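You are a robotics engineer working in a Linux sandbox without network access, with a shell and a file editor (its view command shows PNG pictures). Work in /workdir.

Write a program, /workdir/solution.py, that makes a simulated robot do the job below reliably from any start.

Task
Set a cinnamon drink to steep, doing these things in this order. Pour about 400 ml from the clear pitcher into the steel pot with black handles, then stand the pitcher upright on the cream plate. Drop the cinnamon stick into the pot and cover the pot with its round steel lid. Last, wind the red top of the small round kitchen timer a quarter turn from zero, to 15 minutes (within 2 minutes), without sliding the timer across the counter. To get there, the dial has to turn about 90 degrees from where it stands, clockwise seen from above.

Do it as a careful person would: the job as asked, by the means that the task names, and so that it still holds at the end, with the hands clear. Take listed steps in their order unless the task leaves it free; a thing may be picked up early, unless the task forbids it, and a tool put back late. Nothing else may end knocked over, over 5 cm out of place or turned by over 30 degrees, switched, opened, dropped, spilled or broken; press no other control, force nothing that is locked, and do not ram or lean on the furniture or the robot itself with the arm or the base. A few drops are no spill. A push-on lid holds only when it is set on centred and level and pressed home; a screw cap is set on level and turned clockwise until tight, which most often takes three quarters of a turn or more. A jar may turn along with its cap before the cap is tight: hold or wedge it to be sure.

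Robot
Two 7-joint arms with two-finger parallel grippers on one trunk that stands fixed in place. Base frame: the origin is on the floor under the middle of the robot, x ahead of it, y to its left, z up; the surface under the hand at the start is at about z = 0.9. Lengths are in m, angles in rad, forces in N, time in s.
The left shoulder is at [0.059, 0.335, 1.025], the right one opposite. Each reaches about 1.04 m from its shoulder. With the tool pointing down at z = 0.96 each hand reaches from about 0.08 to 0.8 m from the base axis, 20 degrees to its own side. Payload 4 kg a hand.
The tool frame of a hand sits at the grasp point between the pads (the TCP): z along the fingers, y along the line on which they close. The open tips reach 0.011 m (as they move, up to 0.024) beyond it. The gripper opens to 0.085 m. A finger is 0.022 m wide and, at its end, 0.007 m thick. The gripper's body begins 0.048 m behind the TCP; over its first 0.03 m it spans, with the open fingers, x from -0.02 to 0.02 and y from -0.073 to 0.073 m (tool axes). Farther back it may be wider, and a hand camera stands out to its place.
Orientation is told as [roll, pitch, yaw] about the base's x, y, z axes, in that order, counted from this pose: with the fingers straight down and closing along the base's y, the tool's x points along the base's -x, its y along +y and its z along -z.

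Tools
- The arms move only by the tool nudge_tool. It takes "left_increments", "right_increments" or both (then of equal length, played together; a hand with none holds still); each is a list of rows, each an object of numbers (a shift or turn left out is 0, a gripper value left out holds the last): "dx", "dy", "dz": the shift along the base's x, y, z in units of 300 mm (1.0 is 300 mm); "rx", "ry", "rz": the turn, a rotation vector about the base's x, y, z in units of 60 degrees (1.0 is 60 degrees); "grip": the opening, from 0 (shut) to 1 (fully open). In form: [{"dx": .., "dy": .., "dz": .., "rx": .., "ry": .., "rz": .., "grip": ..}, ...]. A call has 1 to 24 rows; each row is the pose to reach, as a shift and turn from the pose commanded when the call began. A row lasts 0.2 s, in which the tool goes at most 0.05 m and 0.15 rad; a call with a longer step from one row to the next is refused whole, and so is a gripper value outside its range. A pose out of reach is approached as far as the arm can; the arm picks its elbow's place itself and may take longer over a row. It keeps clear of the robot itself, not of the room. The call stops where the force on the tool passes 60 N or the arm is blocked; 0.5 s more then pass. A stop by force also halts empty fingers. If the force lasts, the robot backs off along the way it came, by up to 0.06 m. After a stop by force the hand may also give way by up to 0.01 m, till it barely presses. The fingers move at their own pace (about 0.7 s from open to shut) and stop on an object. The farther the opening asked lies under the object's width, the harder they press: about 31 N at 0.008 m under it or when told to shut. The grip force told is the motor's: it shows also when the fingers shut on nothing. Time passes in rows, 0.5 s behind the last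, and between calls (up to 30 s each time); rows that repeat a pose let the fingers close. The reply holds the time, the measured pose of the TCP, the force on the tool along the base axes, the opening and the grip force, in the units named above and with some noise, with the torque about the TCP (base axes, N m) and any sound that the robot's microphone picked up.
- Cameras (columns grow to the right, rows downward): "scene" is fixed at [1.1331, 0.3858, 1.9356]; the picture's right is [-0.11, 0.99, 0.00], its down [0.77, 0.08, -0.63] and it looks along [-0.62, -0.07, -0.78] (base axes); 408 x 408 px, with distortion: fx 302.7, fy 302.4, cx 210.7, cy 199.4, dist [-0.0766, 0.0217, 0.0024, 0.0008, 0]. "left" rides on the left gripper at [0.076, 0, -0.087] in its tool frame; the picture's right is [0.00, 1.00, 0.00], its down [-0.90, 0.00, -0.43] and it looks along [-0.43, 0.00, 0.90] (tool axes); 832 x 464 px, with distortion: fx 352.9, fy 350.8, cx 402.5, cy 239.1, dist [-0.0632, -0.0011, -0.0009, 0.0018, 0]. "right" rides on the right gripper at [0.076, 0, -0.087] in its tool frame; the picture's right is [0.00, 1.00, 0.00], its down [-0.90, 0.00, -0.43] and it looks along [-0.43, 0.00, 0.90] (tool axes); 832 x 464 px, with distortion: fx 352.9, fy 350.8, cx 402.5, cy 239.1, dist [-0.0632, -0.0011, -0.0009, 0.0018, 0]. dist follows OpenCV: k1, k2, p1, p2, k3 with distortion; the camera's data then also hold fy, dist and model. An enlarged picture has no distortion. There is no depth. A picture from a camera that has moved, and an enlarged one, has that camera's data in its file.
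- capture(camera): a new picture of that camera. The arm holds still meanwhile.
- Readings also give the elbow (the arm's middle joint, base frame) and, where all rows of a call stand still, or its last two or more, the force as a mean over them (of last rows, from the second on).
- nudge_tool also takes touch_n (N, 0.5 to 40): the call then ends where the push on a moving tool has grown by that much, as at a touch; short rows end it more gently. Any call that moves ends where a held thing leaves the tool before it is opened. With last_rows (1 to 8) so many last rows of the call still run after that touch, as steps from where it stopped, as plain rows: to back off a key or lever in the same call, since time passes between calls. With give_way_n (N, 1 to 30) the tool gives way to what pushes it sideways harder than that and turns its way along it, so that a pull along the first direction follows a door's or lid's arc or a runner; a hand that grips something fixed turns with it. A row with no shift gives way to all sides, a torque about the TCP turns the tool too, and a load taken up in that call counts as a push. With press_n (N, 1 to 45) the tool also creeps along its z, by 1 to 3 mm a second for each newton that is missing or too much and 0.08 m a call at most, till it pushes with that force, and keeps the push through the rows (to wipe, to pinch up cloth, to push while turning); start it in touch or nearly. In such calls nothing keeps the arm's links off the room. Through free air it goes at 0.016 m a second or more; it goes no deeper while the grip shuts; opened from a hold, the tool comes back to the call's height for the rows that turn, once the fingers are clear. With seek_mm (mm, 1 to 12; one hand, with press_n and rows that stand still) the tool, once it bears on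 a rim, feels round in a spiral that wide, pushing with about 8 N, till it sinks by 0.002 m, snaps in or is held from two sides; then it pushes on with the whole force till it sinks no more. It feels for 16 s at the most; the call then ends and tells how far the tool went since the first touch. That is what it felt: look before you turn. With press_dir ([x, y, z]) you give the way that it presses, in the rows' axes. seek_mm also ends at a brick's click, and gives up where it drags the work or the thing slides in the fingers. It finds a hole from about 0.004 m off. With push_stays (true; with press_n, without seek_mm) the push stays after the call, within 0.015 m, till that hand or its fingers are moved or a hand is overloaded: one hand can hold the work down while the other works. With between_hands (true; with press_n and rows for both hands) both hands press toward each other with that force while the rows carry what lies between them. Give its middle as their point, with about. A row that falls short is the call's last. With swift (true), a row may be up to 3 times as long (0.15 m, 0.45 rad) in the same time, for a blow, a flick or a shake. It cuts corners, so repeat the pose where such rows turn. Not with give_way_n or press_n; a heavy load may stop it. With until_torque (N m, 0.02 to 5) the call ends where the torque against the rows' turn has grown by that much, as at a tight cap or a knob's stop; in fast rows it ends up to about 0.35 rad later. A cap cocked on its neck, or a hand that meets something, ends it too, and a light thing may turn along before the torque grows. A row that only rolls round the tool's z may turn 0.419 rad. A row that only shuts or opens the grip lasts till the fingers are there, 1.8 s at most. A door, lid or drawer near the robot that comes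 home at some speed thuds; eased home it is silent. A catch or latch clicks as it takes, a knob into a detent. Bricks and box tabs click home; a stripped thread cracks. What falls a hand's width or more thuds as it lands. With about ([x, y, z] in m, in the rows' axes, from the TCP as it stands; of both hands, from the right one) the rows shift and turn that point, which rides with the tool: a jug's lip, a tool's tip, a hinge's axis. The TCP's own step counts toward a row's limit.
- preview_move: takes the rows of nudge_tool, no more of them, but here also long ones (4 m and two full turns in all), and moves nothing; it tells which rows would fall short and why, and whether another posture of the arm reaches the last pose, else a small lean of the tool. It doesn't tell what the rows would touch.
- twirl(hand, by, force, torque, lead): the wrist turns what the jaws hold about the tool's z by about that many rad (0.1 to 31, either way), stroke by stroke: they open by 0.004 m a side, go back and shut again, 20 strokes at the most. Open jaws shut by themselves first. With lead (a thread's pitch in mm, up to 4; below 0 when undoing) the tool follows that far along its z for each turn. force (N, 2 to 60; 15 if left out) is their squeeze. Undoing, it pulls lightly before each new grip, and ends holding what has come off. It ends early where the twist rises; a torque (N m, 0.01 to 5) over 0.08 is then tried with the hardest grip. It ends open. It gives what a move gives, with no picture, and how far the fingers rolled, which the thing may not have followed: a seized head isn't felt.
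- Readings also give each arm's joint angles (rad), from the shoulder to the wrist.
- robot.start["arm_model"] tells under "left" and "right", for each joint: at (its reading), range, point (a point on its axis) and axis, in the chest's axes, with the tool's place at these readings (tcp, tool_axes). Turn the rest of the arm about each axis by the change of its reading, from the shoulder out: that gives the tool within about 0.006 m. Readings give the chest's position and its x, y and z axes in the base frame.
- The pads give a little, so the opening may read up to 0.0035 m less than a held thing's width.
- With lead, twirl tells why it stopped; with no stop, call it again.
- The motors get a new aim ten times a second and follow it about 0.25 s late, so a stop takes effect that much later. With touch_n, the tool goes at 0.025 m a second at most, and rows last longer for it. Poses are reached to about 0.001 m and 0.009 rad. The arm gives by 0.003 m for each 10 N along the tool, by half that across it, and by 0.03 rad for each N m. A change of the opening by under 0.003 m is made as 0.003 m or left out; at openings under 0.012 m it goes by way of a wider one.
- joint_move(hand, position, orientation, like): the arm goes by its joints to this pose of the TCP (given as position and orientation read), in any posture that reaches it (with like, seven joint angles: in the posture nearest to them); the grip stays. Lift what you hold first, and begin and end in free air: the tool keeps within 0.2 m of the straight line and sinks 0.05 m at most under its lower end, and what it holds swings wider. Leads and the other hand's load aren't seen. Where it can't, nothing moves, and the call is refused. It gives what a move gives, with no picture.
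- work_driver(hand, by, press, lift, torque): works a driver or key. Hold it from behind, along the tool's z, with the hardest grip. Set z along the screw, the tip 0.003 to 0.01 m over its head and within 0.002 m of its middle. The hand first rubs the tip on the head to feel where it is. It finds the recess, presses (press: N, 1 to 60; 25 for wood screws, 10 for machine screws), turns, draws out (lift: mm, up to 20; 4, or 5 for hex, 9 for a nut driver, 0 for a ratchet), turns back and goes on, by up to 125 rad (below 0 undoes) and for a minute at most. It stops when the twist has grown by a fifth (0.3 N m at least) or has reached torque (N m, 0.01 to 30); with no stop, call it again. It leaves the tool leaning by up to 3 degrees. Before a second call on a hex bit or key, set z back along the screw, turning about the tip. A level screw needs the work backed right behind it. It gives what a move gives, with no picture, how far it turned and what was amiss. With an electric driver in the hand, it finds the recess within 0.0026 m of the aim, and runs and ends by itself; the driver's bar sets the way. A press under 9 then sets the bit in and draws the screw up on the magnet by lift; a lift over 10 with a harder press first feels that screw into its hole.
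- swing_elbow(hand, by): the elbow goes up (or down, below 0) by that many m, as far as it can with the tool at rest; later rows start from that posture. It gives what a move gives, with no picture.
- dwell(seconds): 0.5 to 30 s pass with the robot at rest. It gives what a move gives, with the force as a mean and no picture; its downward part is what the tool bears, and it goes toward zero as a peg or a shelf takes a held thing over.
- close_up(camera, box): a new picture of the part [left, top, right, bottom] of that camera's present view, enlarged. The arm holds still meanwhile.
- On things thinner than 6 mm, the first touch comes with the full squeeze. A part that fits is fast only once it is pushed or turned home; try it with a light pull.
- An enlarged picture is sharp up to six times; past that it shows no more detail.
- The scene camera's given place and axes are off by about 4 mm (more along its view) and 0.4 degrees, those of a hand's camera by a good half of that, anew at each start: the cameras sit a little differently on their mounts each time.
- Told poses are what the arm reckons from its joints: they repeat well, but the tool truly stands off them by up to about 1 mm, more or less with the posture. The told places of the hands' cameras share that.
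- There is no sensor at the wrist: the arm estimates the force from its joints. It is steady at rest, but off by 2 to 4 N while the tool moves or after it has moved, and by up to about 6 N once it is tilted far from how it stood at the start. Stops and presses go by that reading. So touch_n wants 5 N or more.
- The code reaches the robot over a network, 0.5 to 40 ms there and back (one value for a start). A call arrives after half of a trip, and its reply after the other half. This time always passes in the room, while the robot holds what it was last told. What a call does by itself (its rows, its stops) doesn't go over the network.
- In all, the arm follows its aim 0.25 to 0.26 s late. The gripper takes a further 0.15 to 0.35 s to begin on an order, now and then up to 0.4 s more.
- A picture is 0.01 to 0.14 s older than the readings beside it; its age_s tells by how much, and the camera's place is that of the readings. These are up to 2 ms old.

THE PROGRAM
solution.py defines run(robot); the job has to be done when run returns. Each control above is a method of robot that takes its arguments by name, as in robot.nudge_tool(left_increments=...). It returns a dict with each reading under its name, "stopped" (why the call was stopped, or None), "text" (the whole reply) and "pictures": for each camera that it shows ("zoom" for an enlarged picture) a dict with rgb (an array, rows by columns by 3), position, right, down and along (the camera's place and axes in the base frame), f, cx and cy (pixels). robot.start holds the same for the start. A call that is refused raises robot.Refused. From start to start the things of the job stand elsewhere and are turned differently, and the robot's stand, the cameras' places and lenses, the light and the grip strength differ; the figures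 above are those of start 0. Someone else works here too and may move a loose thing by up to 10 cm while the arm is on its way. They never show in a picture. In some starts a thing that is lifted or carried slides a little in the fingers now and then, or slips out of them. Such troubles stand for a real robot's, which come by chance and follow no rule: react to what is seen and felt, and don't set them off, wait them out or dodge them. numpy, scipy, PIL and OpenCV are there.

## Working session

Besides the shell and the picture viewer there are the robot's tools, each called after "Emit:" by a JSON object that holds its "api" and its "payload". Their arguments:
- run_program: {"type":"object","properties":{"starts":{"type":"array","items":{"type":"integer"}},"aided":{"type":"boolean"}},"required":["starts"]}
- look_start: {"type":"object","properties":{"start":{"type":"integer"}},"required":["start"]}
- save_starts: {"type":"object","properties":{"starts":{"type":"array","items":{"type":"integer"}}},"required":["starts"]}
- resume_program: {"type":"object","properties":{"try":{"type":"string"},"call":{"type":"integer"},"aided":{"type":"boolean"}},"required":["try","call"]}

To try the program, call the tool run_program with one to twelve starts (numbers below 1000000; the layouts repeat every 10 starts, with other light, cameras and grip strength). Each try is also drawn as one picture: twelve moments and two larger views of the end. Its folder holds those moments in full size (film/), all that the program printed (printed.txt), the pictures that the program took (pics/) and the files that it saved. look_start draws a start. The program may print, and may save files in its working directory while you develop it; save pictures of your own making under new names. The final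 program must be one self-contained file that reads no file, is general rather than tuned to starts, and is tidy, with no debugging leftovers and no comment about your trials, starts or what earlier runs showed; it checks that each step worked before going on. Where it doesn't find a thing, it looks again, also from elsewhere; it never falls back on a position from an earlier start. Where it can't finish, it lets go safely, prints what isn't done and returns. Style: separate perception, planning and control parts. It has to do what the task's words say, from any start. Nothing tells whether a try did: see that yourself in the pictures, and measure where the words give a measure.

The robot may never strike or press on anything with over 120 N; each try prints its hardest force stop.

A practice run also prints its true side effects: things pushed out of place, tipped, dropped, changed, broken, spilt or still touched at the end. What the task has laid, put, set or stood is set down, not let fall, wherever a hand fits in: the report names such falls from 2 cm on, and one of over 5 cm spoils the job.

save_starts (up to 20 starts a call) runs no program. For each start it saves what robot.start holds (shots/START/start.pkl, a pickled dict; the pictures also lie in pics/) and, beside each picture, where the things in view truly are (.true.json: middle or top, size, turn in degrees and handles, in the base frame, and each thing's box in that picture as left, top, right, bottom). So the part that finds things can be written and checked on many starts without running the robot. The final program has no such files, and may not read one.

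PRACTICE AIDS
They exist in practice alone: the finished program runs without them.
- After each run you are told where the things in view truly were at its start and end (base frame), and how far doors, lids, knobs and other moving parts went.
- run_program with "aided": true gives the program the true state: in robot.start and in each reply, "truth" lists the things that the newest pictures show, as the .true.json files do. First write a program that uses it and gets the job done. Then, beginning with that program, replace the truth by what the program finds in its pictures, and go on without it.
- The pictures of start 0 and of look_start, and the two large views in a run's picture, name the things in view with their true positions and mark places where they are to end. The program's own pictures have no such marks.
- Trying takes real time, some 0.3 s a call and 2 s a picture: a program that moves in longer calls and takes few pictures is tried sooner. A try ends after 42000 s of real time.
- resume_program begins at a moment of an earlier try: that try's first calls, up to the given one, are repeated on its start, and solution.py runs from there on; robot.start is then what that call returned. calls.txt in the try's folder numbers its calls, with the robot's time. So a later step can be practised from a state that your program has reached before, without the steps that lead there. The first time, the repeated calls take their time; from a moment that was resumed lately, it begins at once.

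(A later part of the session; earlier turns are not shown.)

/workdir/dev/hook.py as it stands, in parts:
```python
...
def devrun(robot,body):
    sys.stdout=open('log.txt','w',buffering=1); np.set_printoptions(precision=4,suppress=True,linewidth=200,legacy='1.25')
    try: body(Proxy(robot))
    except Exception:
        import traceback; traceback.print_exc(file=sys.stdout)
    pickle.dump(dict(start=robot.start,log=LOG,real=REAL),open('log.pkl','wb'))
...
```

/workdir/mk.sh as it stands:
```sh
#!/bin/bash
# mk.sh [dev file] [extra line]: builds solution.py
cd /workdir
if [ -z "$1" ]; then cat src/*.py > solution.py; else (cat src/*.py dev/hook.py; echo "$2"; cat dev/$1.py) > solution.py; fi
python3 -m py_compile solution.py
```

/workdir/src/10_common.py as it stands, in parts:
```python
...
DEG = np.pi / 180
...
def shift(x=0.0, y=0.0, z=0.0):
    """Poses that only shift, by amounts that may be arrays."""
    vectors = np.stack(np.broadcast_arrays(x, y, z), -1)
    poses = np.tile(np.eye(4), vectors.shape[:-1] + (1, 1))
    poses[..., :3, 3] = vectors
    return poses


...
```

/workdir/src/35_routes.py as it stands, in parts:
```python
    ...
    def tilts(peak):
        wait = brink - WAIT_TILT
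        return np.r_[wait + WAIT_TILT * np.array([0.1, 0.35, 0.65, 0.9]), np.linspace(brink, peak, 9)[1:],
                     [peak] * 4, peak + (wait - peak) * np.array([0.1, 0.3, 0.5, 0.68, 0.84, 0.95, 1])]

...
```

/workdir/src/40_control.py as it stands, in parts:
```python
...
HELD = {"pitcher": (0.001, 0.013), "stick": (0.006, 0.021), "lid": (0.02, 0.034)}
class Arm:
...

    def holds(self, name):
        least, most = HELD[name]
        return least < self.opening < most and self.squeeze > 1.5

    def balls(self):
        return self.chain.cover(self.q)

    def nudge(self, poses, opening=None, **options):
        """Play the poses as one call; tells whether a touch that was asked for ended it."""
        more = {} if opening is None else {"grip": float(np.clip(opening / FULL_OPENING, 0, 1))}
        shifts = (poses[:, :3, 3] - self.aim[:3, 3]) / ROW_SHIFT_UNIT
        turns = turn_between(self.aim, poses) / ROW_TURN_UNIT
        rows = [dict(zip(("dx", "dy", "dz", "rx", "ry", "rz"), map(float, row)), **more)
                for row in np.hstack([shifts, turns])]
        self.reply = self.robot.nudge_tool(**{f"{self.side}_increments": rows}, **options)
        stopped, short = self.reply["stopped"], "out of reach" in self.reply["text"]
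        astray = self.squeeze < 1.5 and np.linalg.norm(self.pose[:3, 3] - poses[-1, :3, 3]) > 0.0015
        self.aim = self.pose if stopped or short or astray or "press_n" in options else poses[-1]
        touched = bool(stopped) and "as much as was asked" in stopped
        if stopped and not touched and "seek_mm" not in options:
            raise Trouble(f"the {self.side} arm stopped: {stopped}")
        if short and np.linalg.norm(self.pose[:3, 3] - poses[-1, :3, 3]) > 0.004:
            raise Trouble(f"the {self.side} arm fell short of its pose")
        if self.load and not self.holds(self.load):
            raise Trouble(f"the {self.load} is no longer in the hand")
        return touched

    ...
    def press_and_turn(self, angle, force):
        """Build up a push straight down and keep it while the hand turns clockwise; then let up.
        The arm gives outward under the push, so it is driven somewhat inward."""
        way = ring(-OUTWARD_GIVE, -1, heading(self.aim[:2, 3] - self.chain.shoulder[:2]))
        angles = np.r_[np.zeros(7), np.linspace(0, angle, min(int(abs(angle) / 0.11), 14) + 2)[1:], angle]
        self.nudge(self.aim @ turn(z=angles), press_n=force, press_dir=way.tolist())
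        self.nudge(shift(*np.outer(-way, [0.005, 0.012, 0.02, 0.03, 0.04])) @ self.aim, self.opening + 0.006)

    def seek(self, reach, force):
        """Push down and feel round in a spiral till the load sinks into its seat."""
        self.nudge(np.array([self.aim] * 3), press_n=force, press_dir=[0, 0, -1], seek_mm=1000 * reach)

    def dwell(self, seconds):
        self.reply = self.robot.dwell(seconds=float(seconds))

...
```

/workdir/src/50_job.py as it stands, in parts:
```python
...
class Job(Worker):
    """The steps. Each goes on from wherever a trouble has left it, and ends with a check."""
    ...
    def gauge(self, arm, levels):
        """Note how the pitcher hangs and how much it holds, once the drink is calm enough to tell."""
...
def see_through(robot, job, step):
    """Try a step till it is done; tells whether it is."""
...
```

```bash
cd /workdir; python3 - <<'EOF'
import re
p='src/40_control.py'; s=open(p).read()
s=s.replace('''    def holds(self, name):
        least, most = HELD[name]
        return least < self.opening < most and self.squeeze > 1.5
''','''    def holds(self, name):
        """Whether the fingers squeeze such a thing. A grip may slacken for a moment, so a doubt is
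        settled by later readings."""
        def firm():
            return HELD[name][0] < self.opening < HELD[name][1] and self.squeeze > 1.5

        for _ in range(2):
            if not firm():
                self.dwell(0.5)
        return firm()
''')
s=s.replace('''    def nudge(self, poses, opening=None, **options):''','''    def nudge(self, poses, opening=None, may_stop=False, **options):''')
s=s.replace('''        if stopped and not touched and "seek_mm" not in options:''','''        if stopped and not touched and not may_stop:''')
s=s.replace('''        self.nudge(shift(*np.outer(-way, [0.005, 0.012, 0.02, 0.03, 0.04])) @ self.aim, self.opening + 0.006)
''','''        rising = shift(*np.outer(-way, [0.005, 0.012, 0.02, 0.03, 0.04])) @ self.aim
        self.nudge(rising, self.opening + 0.006, may_stop=True)
''')
s=s.replace('''        self.nudge(np.array([self.aim] * 3), press_n=force, press_dir=[0, 0, -1], seek_mm=1000 * reach)''','''        self.nudge(np.array([self.aim] * 3), may_stop=True, press_n=force, press_dir=[0, 0, -1], seek_mm=1000 * reach)''')
open(p,'w').write(s)
EOF
cat src/35_routes.py
```

```text
# --- Grips, and the legs that take things up and set them down -------------------------

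HOVER = {"pitcher": 0.065, "stick": 0.055, "lid": 0.055, "timer": 0.035}
LIFT = 0.04
HANDY = np.array([0.42, 0.2])

# For each thing, the leans of the hand in degrees: each group is tried only if those before it fail.
LEANS = {"pitcher": [(0,), (-12, 12), (-24, 24)],
         "stick": [(0, -15, 15), (-30, 30, -45, 45)],
         "lid": [(0, -20, 20), (-35, 35), (-50, 50)]}
RIM_GRIP_DEPTH = 0.027
DROP_HEIGHT = 0.026


def rim_grip(around, side, lean):
    """The tool in the pitcher's frame, pinching the wall at an angle from the handle."""
    height = PITCHER_HEIGHT - RIM_GRIP_DEPTH
    wall = turn(z=around) @ shift(pitcher_radius(height) - PITCHER_WALL / 2, 0, height)
    return wall @ turn(z=side * np.pi / 2) @ DOWN @ turn(y=lean)


def knob_grip(around, lean):
    """The tool in the lid's frame, with the knob between the middles of the pads."""
    return turn(z=around) @ shift(z=KNOB_HEIGHT) @ DOWN @ turn(y=lean) @ shift(0.003, 0, -0.013)


def stick_grip(around, lean):
    """The tool in the stick's frame, with the fingertips just off the counter."""
    lowest = FINGER_REACH * np.cos(lean) + 0.011 * np.abs(np.sin(lean))
    return turn(z=around) @ shift(-0.02 * np.sin(lean), 0, lowest + 0.002) @ DOWN @ turn(y=lean)


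def add_grips(search, name, leans):
    """Branch into the grips on a thing, with the hand leaning by the given degrees."""
    search.branch(lean=np.array(leans) * DEG)
    search.charge(np.abs(search["lean"]))
    if name == "pitcher":
        search.branch(around=np.array([-110, -85, -60, -40, 40, 60, 85, 110]) * DEG, side=(-1, 1))
        search.note(grip=rim_grip(search["around"], search["side"], search["lean"]))
    elif name == "lid":
        search.branch(around=all_round(18))
        search.note(grip=knob_grip(search["around"], search["lean"]))
    else:
        search.branch(around=(0, np.pi))
        search.note(grip=stick_grip(search["around"], search["lean"]))


def add_back_off(search):
    """A short leg away from whatever the hand has met: upward, or back along the fingers."""
    here = search.chain.from_polar(search["keys"][0, 0])
    up = shift(z=0.06) @ here
    search.branch(goal_pose=[up] if search.load else [here @ shift(z=-0.07), search.chain.eased(up, 12 * DEG)])
    search.go(search["goal_pose"], (*search.room.things, "counter"))


def add_approach(search, name):
    """Legs to the grip noted in the search, coming in along the fingers."""
    def hover():
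        return search.room.things[name].pose @ search["grip"] @ shift(z=-HOVER[name])

    search.rule_out(hover())
    search.travel(hover())
    search.mark("over")
    search.go(search.room.things[name].pose @ search["grip"], (name, "counter"), 0.025)


def add_pick(search, name, leans):
    add_grips(search, name, leans)
    add_approach(search, name)
    search.hold(name, search["grip"])
    search.go(shift(z=LIFT) @ search.room.things[name].pose @ search["grip"], (*search.room.things, "counter"), 0.025)
    search.select(np.argsort(search["cost"])[:10])


def withdrawn(chain, poses, name, ease):
    """Where the open hand goes after it has let go of a thing."""
    return chain.eased(poses @ shift(z=-HOVER[name]), 1.5 * ease)


def seat(room, onto):
    """Where the pitcher's foot comes to lie on the plate, or the lid's on the pot."""
    thing = room.things[onto]
    return thing.x, thing.y, thing.z + (PLATE_FLOOR if onto == "plate" else POT_HEIGHT - LID_FLANGE)


def landing(room, name, pose):
    """Where a thing is to be expected after it has left the hand at a pose."""
    thing = Thing(*pose[:2, 3], yaw=heading(pose[:, 0]))
    if name == "lid" and np.linalg.norm(thing.xy - room.things["pot"].xy) < POT_RADIUS:
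        thing.z = seat(room, "pot")[2]
    return thing


def spare_spots(room):
    """Free places on the counter that both arms reach with ease."""
    return room.spots[np.argsort(np.linalg.norm(room.spots[:, :2] - HANDY, axis=1))[:120:2]]


def add_put(search, onto=None):
    """Legs that set the load down on a thing, or else on a spare spot, turned in whichever way suits."""
    name, chain = search.load, search.chain
    spots = [seat(search.room, onto)] if onto else spare_spots(search.room)

    def over():
        return chain.eased(shift(z=LIFT - 0.008) @ search["put"], search["ease"])

    def legs(search):
        search.travel(over())
        search.mark("there")
        for height in (0.008, -0.008):
            search.go(shift(z=height) @ search["put"], (onto, "counter"), 0.025)
        search.load = None
        search.go(withdrawn(chain, search["put"], name, search["ease"]), (name, onto, "counter"), 0.025)

    if not len(search):
        return
    search.branch(spot=spots, put_yaw=all_round(18), ease=(0, 8 * DEG) if name == "pitcher" else (0,))
    search.charge(2 * search["ease"] + (0 if onto else 8 * np.linalg.norm(search["spot"][:, :2] - HANDY, axis=1)))
    search.note(put=shift(*search["spot"].T) @ turn(z=search["put_yaw"]) @ search["grip"])
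    search.rule_out(search["put"], (onto, "counter"))
    search.rule_out(over())
    search.charge(0.1 * np.abs(chain.to_polar(search["put"])[:, 3] - search["keys"][:, -1, 3]))
    search.in_batches(legs)


def add_drop(search):
    """Legs that bring the stick low into the pot, where it is let go."""
    pot, chain = search.room.things["pot"], search.chain

    def over():
        return shift(z=POT_HEIGHT) @ search["drop"]

    def legs(search):
        search.travel(over())
        search.mark("there")
        search.go(search["drop"], comfort=0.03)

    if not len(search):
        return
    search.branch(twist=all_round(12), ease=np.array([0, 12, 24, 36]) * DEG, back=(0.0, 0.025))
    poses = shift(pot.x, pot.y) @ turn(z=search["twist"]) @ shift(-search["back"]) @ DOWN
    poses = chain.eased(poses, search["ease"])
    lowest = carry(poses @ inverse(search["grip"]), LOAD_BALLS["stick"][:, :3])[..., 2].min(1) - STICK_HEIGHT / 2
    search.note(drop=shift(z=pot.z + DROP_HEIGHT - lowest) @ poses)
    search.charge(search["ease"] + 0.1 * np.abs(chain.to_polar(poses)[:, 3] - search["keys"][:, -1, 3]))
    search.rule_out(search["drop"])
    search.rule_out(over())
    search.in_batches(legs)


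# --- Pouring ---------------------------------------------------------------------------

POT_CREST = np.vstack([ring(POT_RADIUS, POT_HEIGHT, all_round(48)),
                       *([[end * 0.143, across, 0.1] for across in (-0.03, 0, 0.03)] for end in (-1, 1))])
OVERHANG, POUR_GAP = 0.06, 0.009
WAIT_TILT, WAIT_RISE = 10 * DEG, 0.01
ROW_TIME = 0.2

# The flow over the lip in ml/s is this times the square of the drink's head in m.
WEIR = 1.05e6
# The held pitcher tilts this much farther than the hand that holds it.
SAG = 1.0 * DEG


def pour_tilts(volume, amount):
    """The pitcher's tilt, row by row, that pours an amount in one full stream and cuts it off:
    a thin trickle splashes more."""
    table = np.arange(20, 89) * DEG
    kept = [volume_under(PITCHER_HEIGHT, tilt) for tilt in table]
    brink = tilt_that_keeps(volume)

    def tilts(peak):
        wait = brink - WAIT_TILT
        return np.r_[wait + WAIT_TILT * np.array([0.1, 0.35, 0.65, 0.9]), np.linspace(brink, peak, 9)[1:],
                     [peak] * 4, peak + (wait - peak) * np.array([0.1, 0.3, 0.5, 0.68, 0.84, 0.95, 1])]

    def poured(peak):
        left, rows = volume, tilts(peak)
        for tilt in np.interp(np.arange(0, len(rows) - 1, 0.1), np.arange(len(rows)), rows):
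            surface = 0.95e6 * np.pi * PITCHER_FOOT_RADIUS ** 2 / np.cos(min(tilt, 63 * DEG))
            head = max(left - np.interp(tilt, table, kept), 0) / surface
            left -= WEIR * head ** 2 * 0.1 * ROW_TIME
        return volume - left

    peaks = np.arange(brink, 95 * DEG, 1.5 * DEG)
    return tilts(np.interp(amount, [poured(peak) for peak in peaks], peaks))


def pour_pose(pot, grip, way, aside, tilt):
    """The tool's pose with the pitcher tilted toward `way`, its lip as low over the pot as can be."""
    spot = shift(pot.x, pot.y) @ turn(z=way) @ shift(OVERHANG - np.sqrt(POT_RADIUS ** 2 - aside ** 2), aside)
    ahead, across, height = np.moveaxis(carry(inverse(spot) @ pot.pose, POT_CREST), -1, 0)
    sine, cosine = np.sin(tilt)[..., None], np.cos(tilt)[..., None]
    bulge = PITCHER_RIM_RADIUS - np.sqrt((PITCHER_RIM_RADIUS ** 2 - across ** 2).clip(0))
    over_pot = np.maximum(height + (POUR_GAP - bulge - ahead * cosine) / sine, pot.z + POT_HEIGHT + POUR_GAP)
    over_counter = COUNTER_Z + 2 * POUR_GAP + PITCHER_HEIGHT * cosine
    beneath = (ahead < 0) & (np.abs(across) < PITCHER_RIM_RADIUS)
    lip = shift(z=np.maximum(beneath * over_pot, over_counter).max(-1)) @ spot @ turn(y=tilt)
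    lip_side = heading(-grip[..., :2, 3])
    return lip @ shift(-PITCHER_RIM_RADIUS, 0, -PITCHER_HEIGHT) @ turn(z=-lip_side) @ grip


def pour_poses(pot, route, tilts):
    """The tool's poses for a pour; while nothing flows, the pitcher keeps farther off the pot."""
    rise = WAIT_RISE * (1 - (tilts - tilts[-1]) / WAIT_TILT).clip(0)
    return shift(z=rise) @ pour_pose(pot, route["grip"], route["way"], route["aside"], tilts)


def add_pour(search, tilts):
    """Legs that bring the pitcher to the pot by way of a gate and tilt it as far as need be."""
    def pose(tilt, rise=0.0):
        return shift(z=rise) @ pour_pose(search.room.things["pot"], search["grip"], search["way"],
                                         search["aside"], tilt)

    def legs(search):
        search.branch(entry=[(-0.09, 0, 0.01), (-0.03, 0.12, 0.0), (-0.03, -0.12, 0.0), (0.03, 0, 0.04)])
        facing = turn(z=search["way"])
        search.note(gate=facing @ shift(*search["entry"].T) @ inverse(facing) @ pose(first, WAIT_RISE))
        search.rule_out(search["gate"])
        search.travel(search["gate"])
        search.mark("there")
        search.go(pose(first, WAIT_RISE), comfort=0.025)
        for tilt in np.linspace(first, last, 4)[1:]:
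            search.go(pose(tilt), ("pot", "counter"), 0.025)

    if not len(search):
        return
    first, last = tilts[-1], tilts.max() + 2 * DEG
    search.branch(way=all_round(72), aside=(-0.05, -0.03, 0.0, 0.03, 0.05))
    search.charge(500 * search["aside"] ** 2)
    search.rule_out(pose(first, WAIT_RISE), ("pot",))
    search.rule_out(pose(last), ("pot",))
    search.charge(30 * ((pose(last) @ inverse(search["grip"]))[:, 2, 3] - 1))
    search.charge(0.2 * np.abs(search.chain.to_polar(pose(first))[:, 3]))
    search.in_batches(legs, 100)


# --- The timer and the lookouts --------------------------------------------------------

def add_wind(search, angle):
    """Legs that set the fingertips on the dial's top and turn it clockwise by an angle."""
    search.branch(around=all_round(24))
    search.note(grip=turn(z=search["around"]) @ shift(z=TIMER_HEIGHT + FINGER_REACH) @ DOWN)
    add_approach(search, "timer")
    for rise in (0, HOVER["timer"]):
        turned = search.room.things["timer"].pose @ turn(z=-angle) @ search["grip"]
        search.go(shift(z=rise) @ turned, ("timer", "counter"), 0.025)


def add_dial_look(search, bearings, costs):
    """Legs to a pose from which the camera sees the timer's side at one of the bearings."""
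    timer = search.room.things["timer"]
    search.branch(bearing=bearings)
    search.charge(costs)
    search.travel(shift(timer.x, timer.y, timer.z) @ turn(z=search["bearing"]) @ shift(0.055, 0, 0.108) @ DOWN)


def lookout(chain, radius, bearing, height, twist, lean):
    """A tool pose over the counter, leaning back toward the shoulder; angles in degrees."""
    return chain.eased(chain.from_polar(np.array([radius, bearing * DEG, height, twist * DEG, 0, 0])), lean * DEG)


LOOKOUTS = {
    "right": [(0.45, 45, 1.27, 45, 15), (0.45, 25, 1.27, 0, 28), (0.45, 12, 1.27, -75, 12)],
    "left": [(0.45, 30, 1.28, 0, 40), (0.45, 27, 1.27, -70, 22), (0.42, -35, 1.27, 0, 25),
             (0.42, -10, 1.27, 75, 12)]}
MORE_LOOKOUTS = {
    "right": [(0.55, 50, 1.24, 0, 30), (0.33, 20, 1.22, 0, 5), (0.55, 5, 1.2, 30, 25)],
    "left": [(0.52, 45, 1.27, 0, 25), (0.3, -20, 1.27, 0, 5), (0.55, -15, 1.24, -20, 30)]}


def aside_pose(chain, pose):
    """Where a loaded hand waits while the cameras look for something."""
    polar = chain.to_polar(pose)
    polar[0], polar[2] = 0.36, max(polar[2], 1.12)
    return chain.from_polar(polar)


def rest_pose(chain, side):
    """Where an arm waits, out of the other's way and with its camera on the counter."""
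    if side == "right":
        return lookout(chain, 0.37, -5, 1.28, 52, 0) @ turn(y=62 * DEG)
    return lookout(chain, 0.42, 25, 1.28, 0, 30)
```

```bash
cd /workdir
cat > dev/x_pour.py <<'EOF'
def body(robot):
    job=Job(robot)
    if see_through(robot,job,job.survey):
        see_through(robot,job,job.pour)
        if job.left.load: job.gauge(job.left,np.linspace(0.05,0.09,4))
_pp=pour_poses
def pour_poses(pot,route,tilts):
    print('pour tilts',tilts.max()/DEG,'way',route['way']/DEG,'aside',route['aside'],'grip',route['grip'][:3,3]); return _pp(pot,route,tilts)
def run(robot): devrun(robot,body)
EOF
./mk.sh x_pour
```

```text
(no output)
```

Emit:
{"api": "run_program", "payload": {"starts": [60,101,62,64,65,77,68,69,78], "aided": true}}

```text
start 60: the program ran to its end; ended at 126 s after 75 calls; force stops 0; side effects: pitcher is still touched; picture: runs/032_start60/film.png
truly, at the start (base frame, m): plastic pitcher middle [0.318, 0.234, 1.0], turned 180.0 degrees; steel pot middle [0.565, 0.729, 0.954], turned 164.0 degrees; plastic plate middle [0.603, 0.283, 0.909], turned -4.0 degrees; cinnamon stick middle [0.541, 0.087, 0.905], turned -7.0 degrees; steel pot lid middle [0.551, -0.123, 0.919], turned -175.0 degrees; dial middle [0.28, -0.058, 0.948], turned to 0.0 degrees (shut 0.0, open 355.0); kitchen timer middle [0.28, -0.058, 0.917], turned 164.0 degrees
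truly, at the end (base frame, m): plastic pitcher middle [0.629, 0.281, 1.035], turned -165.0 degrees; steel pot middle [0.565, 0.729, 0.954], turned 164.0 degrees; plastic plate middle [0.603, 0.283, 0.909], turned -4.0 degrees; cinnamon stick middle [0.541, 0.087, 0.905], turned -7.0 degrees; steel pot lid middle [0.551, -0.123, 0.919], turned -175.0 degrees; dial middle [0.28, -0.058, 0.948], turned to 0.0 degrees (shut 0.0, open 355.0); kitchen timer middle [0.28, -0.058, 0.917], turned 164.0 degrees; pitcher lid middle [0.82, 0.503, 0.912], turned -90.0 degrees
truly, parts that move: dial turns from 0 (shut) to 355 (open) degrees: 0 at the start, 0 to 0 on the way, 0 at the end

start 101: the program ran to its end; ended at 145 s after 84 calls; force stops 0; side effects: pitcher is still touched; picture: runs/032_start101/film.png
truly, at the start (base frame, m): plastic pitcher middle [0.252, 0.313, 1.0], turned 75.0 degrees; steel pot middle [0.34, 0.665, 0.954], turned -117.0 degrees; plastic plate middle [0.588, 0.112, 0.909], turned -161.0 degrees; cinnamon stick middle [0.279, 0.061, 0.905], turned 119.0 degrees; steel pot lid middle [0.49, -0.209, 0.919], turned 163.0 degrees; dial middle [0.4, -0.011, 0.948], turned to 0.0 degrees (shut 0.0, open 355.0); kitchen timer middle [0.4, -0.011, 0.917], turned -137.0 degrees
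truly, at the end (base frame, m): plastic pitcher middle [0.578, 0.094, 1.034], turned 27.0 degrees; steel pot middle [0.34, 0.665, 0.954], turned -117.0 degrees; plastic plate middle [0.588, 0.112, 0.909], turned -161.0 degrees; cinnamon stick middle [0.279, 0.061, 0.905], turned 119.0 degrees; steel pot lid middle [0.49, -0.209, 0.919], turned 163.0 degrees; dial middle [0.4, -0.011, 0.948], turned to 0.0 degrees (shut 0.0, open 355.0); kitchen timer middle [0.4, -0.011, 0.917], turned -137.0 degrees; pitcher lid middle [0.77, 0.33, 0.912], turned -90.0 degrees
truly, parts that move: dial turns from 0 (shut) to 355 (open) degrees: 0 at the start, 0 to 0 on the way, 0 at the end

start 62: the program ran to its end; ended at 122 s after 69 calls; force stops 0; side effects: pitcher is still touched; picture: runs/032_start62/film.png
truly, at the start (base frame, m): plastic pitcher middle [0.403, 0.119, 1.0], turned -119.0 degrees; steel pot middle [0.469, 0.651, 0.954], turned -82.0 degrees; plastic plate middle [0.67, 0.09, 0.909], turned 88.0 degrees; cinnamon stick middle [0.221, 0.221, 0.905], turned 23.0 degrees; steel pot lid middle [0.635, -0.263, 0.919], turned 118.0 degrees; dial middle [0.302, -0.327, 0.948], turned to 0.0 degrees (shut 0.0, open 355.0); kitchen timer middle [0.302, -0.327, 0.917], turned 85.0 degrees
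truly, at the end (base frame, m): plastic pitcher middle [0.692, 0.076, 1.04], turned 151.0 degrees; steel pot middle [0.469, 0.651, 0.954], turned -82.0 degrees; plastic plate middle [0.67, 0.09, 0.909], turned 88.0 degrees; cinnamon stick middle [0.221, 0.221, 0.905], turned 23.0 degrees; steel pot lid middle [0.635, -0.263, 0.919], turned 118.0 degrees; dial middle [0.302, -0.327, 0.948], turned to 0.0 degrees (shut 0.0, open 355.0); kitchen timer middle [0.302, -0.327, 0.917], turned 85.0 degrees; pitcher lid middle [0.77, 0.314, 0.912], turned -90.0 degrees
truly, parts that move: dial turns from 0 (shut) to 355 (open) degrees: 0 at the start, 0 to 0 on the way, 0 at the end

start 64: the program ran to its end; ended at 139 s after 81 calls; force stops 0; side effects: pitcher is still touched; picture: runs/032_start64/film.png
truly, at the start (base frame, m): plastic pitcher middle [0.419, 0.339, 1.0], turned -137.0 degrees; steel pot middle [0.546, 0.831, 0.954], turned 90.0 degrees; plastic plate middle [0.653, 0.399, 0.909], turned 5.0 degrees; cinnamon stick middle [0.603, 0.231, 0.905], turned -163.0 degrees; steel pot lid middle [0.52, -0.05, 0.919], turned 107.0 degrees; dial middle [0.368, 0.162, 0.948], turned to 0.0 degrees (shut 0.0, open 355.0); kitchen timer middle [0.368, 0.162, 0.917], turned -83.0 degrees
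truly, at the end (base frame, m): plastic pitcher middle [0.679, 0.4, 1.034], turned -163.0 degrees; steel pot middle [0.546, 0.831, 0.954], turned 90.0 degrees; plastic plate middle [0.653, 0.399, 0.909], turned 5.0 degrees; cinnamon stick middle [0.603, 0.231, 0.905], turned -163.0 degrees; steel pot lid middle [0.52, -0.05, 0.919], turned 107.0 degrees; dial middle [0.368, 0.162, 0.948], turned to 0.0 degrees (shut 0.0, open 355.0); kitchen timer middle [0.368, 0.162, 0.917], turned -83.0 degrees; pitcher lid middle [0.87, 0.546, 0.912], turned -90.0 degrees
truly, parts that move: dial turns from 0 (shut) to 355 (open) degrees: 0 at the start, 0 to 0 on the way, 0 at the end

start 65: the program ran to its end; ended at 141 s after 83 calls; force stops 0; side effects: pitcher is still touched; picture: runs/032_start65/film.png
truly, at the start (base frame, m): plastic pitcher middle [0.485, 0.336, 1.0], turned -91.0 degrees; steel pot middle [0.606, 0.673, 0.954], turned -115.0 degrees; plastic plate middle [0.746, 0.26, 0.909], turned 0.0 degrees; cinnamon stick middle [0.321, 0.125, 0.905], turned -64.0 degrees; steel pot lid middle [0.654, -0.199, 0.919], turned -167.0 degrees; dial middle [0.421, -0.109, 0.948], turned to 0.0 degrees (shut 0.0, open 355.0); kitchen timer middle [0.421, -0.109, 0.917], turned -99.0 degrees
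truly, at the end (base frame, m): plastic pitcher middle [0.441, 0.194, 1.03], turned -129.0 degrees; steel pot middle [0.606, 0.673, 0.954], turned -115.0 degrees; plastic plate middle [0.746, 0.26, 0.909], turned 0.0 degrees; cinnamon stick middle [0.321, 0.125, 0.905], turned -64.0 degrees; steel pot lid middle [0.654, -0.199, 0.919], turned -167.0 degrees; dial middle [0.421, -0.109, 0.948], turned to 0.0 degrees (shut 0.0, open 355.0); kitchen timer middle [0.421, -0.109, 0.917], turned -99.0 degrees
truly, parts that move: dial turns from 0 (shut) to 355 (open) degrees: 0 at the start, 0 to 0 on the way, 0 at the end

start 77: the program ran to its end; ended at 121 s after 69 calls; force stops 0; side effects: pitcher is still touched; picture: runs/032_start77/film.png
truly, at the start (base frame, m): plastic pitcher middle [0.331, 0.311, 1.0], turned -165.0 degrees; steel pot middle [0.371, 0.681, 0.954], turned -126.0 degrees; plastic plate middle [0.62, 0.334, 0.909], turned 70.0 degrees; cinnamon stick middle [0.439, 0.178, 0.905], turned 116.0 degrees; steel pot lid middle [0.437, -0.16, 0.919], turned -15.0 degrees; dial middle [0.296, 0.05, 0.948], turned to 0.0 degrees (shut 0.0, open 355.0); kitchen timer middle [0.296, 0.05, 0.917], turned 111.0 degrees
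truly, at the end (base frame, m): plastic pitcher middle [0.649, 0.334, 1.035], turned -168.0 degrees; steel pot middle [0.371, 0.681, 0.954], turned -126.0 degrees; plastic plate middle [0.62, 0.334, 0.909], turned 70.0 degrees; cinnamon stick middle [0.439, 0.178, 0.905], turned 116.0 degrees; steel pot lid middle [0.437, -0.16, 0.919], turned -15.0 degrees; dial middle [0.296, 0.05, 0.948], turned to 0.0 degrees (shut 0.0, open 355.0); kitchen timer middle [0.296, 0.05, 0.917], turned 111.0 degrees; pitcher lid middle [0.82, 0.464, 0.912], turned -90.0 degrees
truly, parts that move: dial turns from 0 (shut) to 355 (open) degrees: 0 at the start, 0 to 0 on the way, 0 at the end

start 68: the program ran to its end; ended at 155 s after 98 calls; force stops 0; side effects: pitcher is still touched; picture: runs/032_start68/film.png
truly, at the start (base frame, m): plastic pitcher middle [0.319, 0.21, 1.0], turned -81.0 degrees; steel pot middle [0.601, 0.777, 0.954], turned 139.0 degrees; plastic plate middle [0.538, 0.271, 0.909], turned -179.0 degrees; cinnamon stick middle [0.566, 0.053, 0.905], turned -128.0 degrees; steel pot lid middle [0.548, -0.245, 0.919], turned 15.0 degrees; dial middle [0.361, -0.206, 0.948], turned to 0.0 degrees (shut 0.0, open 355.0); kitchen timer middle [0.361, -0.206, 0.917], turned 170.0 degrees
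truly, at the end (base frame, m): plastic pitcher middle [0.519, 0.268, 1.037], turned 6.0 degrees; steel pot middle [0.601, 0.777, 0.954], turned 139.0 degrees; plastic plate middle [0.538, 0.271, 0.909], turned -179.0 degrees; cinnamon stick middle [0.566, 0.053, 0.905], turned -128.0 degrees; steel pot lid middle [0.548, -0.245, 0.919], turned 15.0 degrees; dial middle [0.361, -0.206, 0.948], turned to 0.0 degrees (shut 0.0, open 355.0); kitchen timer middle [0.361, -0.206, 0.917], turned 170.0 degrees; pitcher lid middle [0.788, 0.38, 0.912], turned -90.0 degrees
truly, parts that move: dial turns from 0 (shut) to 355 (open) degrees: 0 at the start, 0 to 0 on the way, 0 at the end

start 69: the program ran to its end; ended at 117 s after 69 calls; force stops 0; side effects: pitcher is still touched; picture: runs/032_start69/film.png
truly, at the start (base frame, m): plastic pitcher middle [0.413, 0.39, 1.0], turned -86.0 degrees; steel pot middle [0.525, 0.843, 0.954], turned 11.0 degrees; plastic plate middle [0.607, 0.311, 0.909], turned 94.0 degrees; cinnamon stick middle [0.395, 0.155, 0.905], turned 97.0 degrees; steel pot lid middle [0.672, 0.05, 0.919], turned 65.0 degrees; dial middle [0.35, 0.016, 0.948], turned to 0.0 degrees (shut 0.0, open 355.0); kitchen timer middle [0.35, 0.016, 0.917], turned 27.0 degrees
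truly, at the end (base frame, m): plastic pitcher middle [0.632, 0.314, 1.035], turned -149.0 degrees; steel pot middle [0.525, 0.843, 0.954], turned 11.0 degrees; plastic plate middle [0.607, 0.311, 0.909], turned 94.0 degrees; cinnamon stick middle [0.395, 0.155, 0.905], turned 97.0 degrees; steel pot lid middle [0.672, 0.05, 0.919], turned 65.0 degrees; dial middle [0.35, 0.016, 0.948], turned to 0.0 degrees (shut 0.0, open 355.0); kitchen timer middle [0.35, 0.016, 0.917], turned 27.0 degrees; pitcher lid middle [0.82, 0.538, 0.912], turned -90.0 degrees
truly, parts that move: dial turns from 0 (shut) to 355 (open) degrees: 0 at the start, 0 to 0 on the way, 0 at the end

start 78: the program ran to its end; ended at 134 s after 84 calls; force stops 0; side effects: pitcher is still touched; picture: runs/032_start78/film.png
truly, at the start (base frame, m): plastic pitcher middle [0.319, 0.21, 1.0], turned -81.0 degrees; steel pot middle [0.601, 0.777, 0.954], turned 139.0 degrees; plastic plate middle [0.538, 0.271, 0.909], turned -179.0 degrees; cinnamon stick middle [0.566, 0.053, 0.905], turned -128.0 degrees; steel pot lid middle [0.548, -0.245, 0.919], turned 15.0 degrees; dial middle [0.361, -0.206, 0.948], turned to 0.0 degrees (shut 0.0, open 355.0); kitchen timer middle [0.361, -0.206, 0.917], turned 170.0 degrees
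truly, at the end (base frame, m): plastic pitcher middle [0.527, 0.267, 1.026], turned 5.0 degrees; steel pot middle [0.601, 0.777, 0.954], turned 139.0 degrees; plastic plate middle [0.538, 0.271, 0.909], turned -179.0 degrees; cinnamon stick middle [0.566, 0.053, 0.905], turned -128.0 degrees; steel pot lid middle [0.548, -0.245, 0.919], turned 15.0 degrees; dial middle [0.361, -0.206, 0.948], turned to 0.0 degrees (shut 0.0, open 355.0); kitchen timer middle [0.361, -0.206, 0.917], turned 170.0 degrees; pitcher lid middle [0.788, 0.38, 0.912], turned -90.0 degrees
truly, parts that move: dial turns from 0 (shut) to 355 (open) degrees: 0 at the start, 0 to 0 on the way, 0 at the end
```

```bash
cd /workdir; for s in 60 101 62 64 65 77 68 69 78; do echo "== $s"; grep -E "Trouble|!!|Traceback|Not done|pour tilts|gauge|recover|set_aside|close_on|come_to|confirm left pot" runs/032_start$s/log.txt | cut -c1-220; grep -o "survey  level [0-9.]*" runs/032_start$s/log.txt; done
```

```text
== 60
  83.1-  88.9 come_to left pitcher True lean 0 ar -110 side 1 cost 2.95
  88.9-  93.9 close_on left pitcher op 0.006 gf 38.6 F [ 3.6  2.3 -0.7]
 106.4- 106.4 confirm left pot True (0.5636 0.7288 0.900 y165) views32 true ([0.565, 0.729, 0.954], 164.0, 0, [0.9, 1.008])
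pour tilts 73.0778714132168 way 149.99999999999997 aside 0.03 grip [-0.0182 -0.0499  0.173 ]
 108.8- 108.8 confirm left pot True (0.5636 0.7288 0.900 y165) views37 true ([0.565, 0.729, 0.954], 164.0, 0, [0.9, 1.008])
 125.7- 125.7 gauge left level 0.0699 poured 384 foot [0.6241 0.2714 0.935 ] up [-0.1217  0.0538  0.9911] true ([0.629, 0.281, 1.036], -165.0, 8, [0.923, 1.148])
 125.7- 125.7 gauge left level 0.0705 poured 380 foot [0.6236 0.2738 0.9337] up [-0.1149  0.0369  0.9927] true ([0.629, 0.281, 1.035], -165.0, 8, [0.923, 1.148])
survey  level 0.1189
== 101
 101.9- 106.8 come_to left pitcher True lean 0 ar 40 side 1 cost 2.28
 106.8- 111.8 close_on left pitcher op 0.0061 gf 43.2 F [-3.1 -0.7  0.4]
 122.9- 122.9 confirm left pot True (0.3384 0.6677 0.900 y243) views38 true ([0.34, 0.665, 0.954], -117.0, 0, [0.9, 1.008])
pour tilts 72.88006861194935 way 155.0 aside 0.0 grip [0.0407 0.0341 0.173 ]
 125.6- 125.6 confirm left pot True (0.3384 0.6677 0.900 y243) views43 true ([0.34, 0.665, 0.954], -117.0, 0, [0.9, 1.008])
 143.9- 143.9 gauge left level 0.0720 poured 375 foot [0.6046 0.0966 0.9352] up [-0.1018  0.0951  0.9903] true ([0.578, 0.094, 1.034], 27.0, 8, [0.925, 1.143])
 143.9- 143.9 gauge left level 0.0712 poured 381 foot [0.6044 0.0965 0.9348] up [-0.0913  0.0934  0.9914] true ([0.578, 0.094, 1.034], 27.0, 8, [0.924, 1.143])
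survey  level 0.1198
== 62
  79.8-  85.7 come_to left pitcher True lean 0 ar -110 side 1 cost 2.35
  85.7-  90.6 close_on left pitcher op 0.006 gf 39.4 F [-1.4  2.   2.4]
 102.5- 102.5 confirm left pot True (0.4701 0.6507 0.900 y279) views29 true ([0.469, 0.651, 0.954], -82.0, 0, [0.9, 1.008])
pour tilts 72.61253671266567 way 135.0 aside 0.0 grip [-0.0182 -0.0499  0.173 ]
 104.4- 104.4 confirm left pot True (0.4701 0.6507 0.900 y279) views34 true ([0.469, 0.651, 0.954], -82.0, 0, [0.9, 1.008])
 121.4- 121.4 gauge left level 0.0716 poured 387 foot [0.6867 0.0812 0.9398] up [-0.098   0.0636  0.9931] true ([0.692, 0.076, 1.04], 151.0, 7, [0.931, 1.149])
 121.4- 121.4 gauge left level 0.0711 poured 391 foot [0.6852 0.0813 0.9393] up [-0.0584  0.0463  0.9972] true ([0.692, 0.076, 1.04], 151.0, 7, [0.931, 1.149])
survey  level 0.1209
== 64
  98.6- 102.9 come_to left pitcher True lean 0 ar -110 side 1 cost 3.38
 102.9- 107.8 close_on left pitcher op 0.0056 gf 22.0 F [0.  4.3 2.2]
 118.8- 118.8 confirm left pot True (0.5449 0.8302 0.900 y90) views35 true ([0.546, 0.831, 0.954], 90.0, 0, [0.9, 1.008])
pour tilts 72.94444013331413 way 160.0 aside 0.03 grip [-0.0182 -0.0499  0.173 ]
 121.7- 121.7 confirm left pot True (0.5449 0.8302 0.900 y90) views40 true ([0.546, 0.831, 0.954], 90.0, 0, [0.9, 1.008])
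 138.6- 138.6 gauge left level 0.0711 poured 380 foot [0.6734 0.3941 0.9313] up [-0.1152  0.0475  0.9922] true ([0.679, 0.4, 1.033], -163.0, 8, [0.922, 1.145])
 138.6- 138.6 gauge left level 0.0712 poured 379 foot [0.6735 0.394  0.9319] up [-0.1222  0.0429  0.9916] true ([0.679, 0.4, 1.034], -163.0, 8, [0.922, 1.145])
survey  level 0.1195
== 65
 101.1- 105.8 come_to left pitcher True lean 0 ar -110 side 1 cost 2.60
 105.8- 110.8 close_on left pitcher op 0.006 gf 34.9 F [-3.9  1.   2.5]
 120.7- 120.7 confirm left pot True (0.6046 0.6723 0.900 y246) views38 true ([0.606, 0.673, 0.954], -115.0, 0, [0.9, 1.008])
pour tilts 72.96106373830808 way 155.0 aside 0.0 grip [-0.0182 -0.0499  0.173 ]
 123.1- 123.1 confirm left pot True (0.6046 0.6723 0.900 y246) views43 true ([0.606, 0.673, 0.954], -115.0, 0, [0.9, 1.008])
 139.9- 139.9 gauge left level 0.0700 poured 388 foot [0.4314 0.1776 0.9299] up [-0.0194  0.0362  0.9992] true ([0.441, 0.194, 1.03], -129.0, 2, [0.926, 1.133])
 139.9- 139.9 gauge left level 0.0709 poured 381 foot [0.4317 0.1778 0.9304] up [-0.0204  0.0343  0.9992] true ([0.441, 0.194, 1.03], -129.0, 2, [0.926, 1.133])
survey  level 0.1194
== 77
  83.3-  88.4 come_to left pitcher True lean 0 ar -85 side 1 cost 2.24
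  88.4-  93.2 close_on left pitcher op 0.006 gf 35.9 F [-1.4  1.6  0.5]
 104.4- 104.4 confirm left pot True (0.3698 0.6820 0.900 y54) views29 true ([0.371, 0.681, 0.954], -126.0, 0, [0.9, 1.008])
pour tilts 72.72082335585083 way 149.99999999999997 aside 0.0 grip [ 0.0046 -0.0529  0.173 ]
 106.5- 106.5 confirm left pot True (0.3698 0.6820 0.900 y54) views34 true ([0.371, 0.681, 0.954], -126.0, 0, [0.9, 1.008])
 120.6- 120.6 gauge left level 0.0690 poured 403 foot [0.647  0.327  0.9335] up [-0.172   0.025   0.9848] true ([0.649, 0.333, 1.034], -168.0, 10, [0.92, 1.148])
 120.6- 120.6 gauge left level 0.0727 poured 375 foot [0.6471 0.3283 0.933 ] up [-0.1747  0.0395  0.9838] true ([0.649, 0.334, 1.035], -168.0, 9, [0.921, 1.148])
survey  level 0.1204
== 68
  85.6-  92.4 come_to left pitcher True lean 12 ar 110 side 1 cost 3.98
  92.4-  97.2 close_on left pitcher op 0.0045 gf 36.5 F [ 1.9  1.8 -0.8]
 110.8- 110.8 confirm left pot True (0.5997 0.7762 0.900 y321) views32 true ([0.601, 0.777, 0.954], 139.0, 0, [0.9, 1.008])
pour tilts 72.79768774258531 way 140.0 aside 0.05 grip [-0.0182  0.0499  0.173 ]
 113.2- 113.2 confirm left pot True (0.5997 0.7762 0.900 y321) views37 true ([0.601, 0.777, 0.954], 139.0, 0, [0.9, 1.008])
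 126.8- 126.8 gauge left level 0.0814 poured 305 foot [0.542  0.2736 0.9346] up [-0.0121 -0.0207  0.9997] true ([0.522, 0.268, 1.036], 6.0, 1, [0.934, 1.137])
 137.0- 137.0 confirm left pot True (0.5997 0.7762 0.900 y321) views50 true ([0.601, 0.777, 0.954], 139.0, 0, [0.9, 1.008])
pour tilts 73.97684814858538 way 140.0 aside 0.05 grip [-0.0157  0.0492  0.1746]
 139.3- 139.3 confirm left pot True (0.5997 0.7762 0.900 y321) views55 true ([0.601, 0.777, 0.954], 139.0, 0, [0.9, 1.008])
 153.9- 153.9 gauge left level 0.0634 poured 443 foot [0.5377 0.2714 0.9367] up [ 0.0041 -0.0035  1.    ] true ([0.519, 0.268, 1.038], 6.0, 0, [0.937, 1.138])
 153.9- 153.9 gauge left level 0.0639 poured 440 foot [0.5372 0.2723 0.9357] up [0.005  0.0007 1.    ] true ([0.519, 0.268, 1.037], 6.0, 0, [0.937, 1.137])
survey  level 0.1201
== 69
  81.9-  85.8 come_to left pitcher True lean 0 ar -110 side 1 cost 4.28
  85.8-  90.6 close_on left pitcher op 0.0059 gf 26.7 F [-1.1  0.4  0.2]
  98.3-  98.3 confirm left pot True (0.5243 0.8400 0.900 y12) views29 true ([0.525, 0.843, 0.954], 11.0, 0, [0.9, 1.008])
pour tilts 72.95096577507724 way 155.0 aside 0.05 grip [-0.0182 -0.0499  0.173 ]
 101.2- 101.2 confirm left pot True (0.5243 0.8400 0.900 y12) views34 true ([0.525, 0.843, 0.954], 11.0, 0, [0.9, 1.008])
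 116.3- 116.3 gauge left level 0.0710 poured 380 foot [0.6279 0.2999 0.9365] up [-0.1372  0.0405  0.9897] true ([0.632, 0.314, 1.037], -149.0, 9, [0.924, 1.149])
 116.3- 116.3 gauge left level 0.0712 poured 379 foot [0.6281 0.2996 0.9351] up [-0.134   0.0422  0.9901] true ([0.632, 0.314, 1.035], -149.0, 9, [0.923, 1.148])
survey  level 0.1195
== 78
  86.7-  93.6 come_to left pitcher True lean 12 ar 110 side 1 cost 3.96
  93.6-  98.6 close_on left pitcher op 0.0041 gf 31.1 F [0.7 1.8 0.1]
 112.7- 112.7 confirm left pot False (0.5978 0.7647 0.900 y144) views32 true ([0.601, 0.777, 0.954], 139.0, 0, [0.9, 1.008])
 116.3- 116.3 confirm left pot True (0.5978 0.7647 0.900 y144) views41 true ([0.601, 0.777, 0.954], 139.0, 0, [0.9, 1.008])
pour tilts 73.03756656902542 way 140.0 aside 0.03 grip [-0.0182  0.0499  0.173 ]
 119.4- 119.4 confirm left pot True (0.5978 0.7647 0.900 y144) views46 true ([0.601, 0.777, 0.954], 139.0, 0, [0.9, 1.008])
 133.1- 133.1 gauge left level 0.0725 poured 366 foot [0.5528 0.2715 0.9247] up [-0.0744 -0.0017  0.9972] true ([0.527, 0.267, 1.026], 5.0, 4, [0.92, 1.131])
 133.1- 133.1 gauge left level 0.0768 poured 333 foot [0.5525 0.2732 0.9226] up [-0.065  -0.0136  0.9978] true ([0.527, 0.267, 1.026], 5.0, 4, [0.92, 1.132])
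survey  level 0.1191
```

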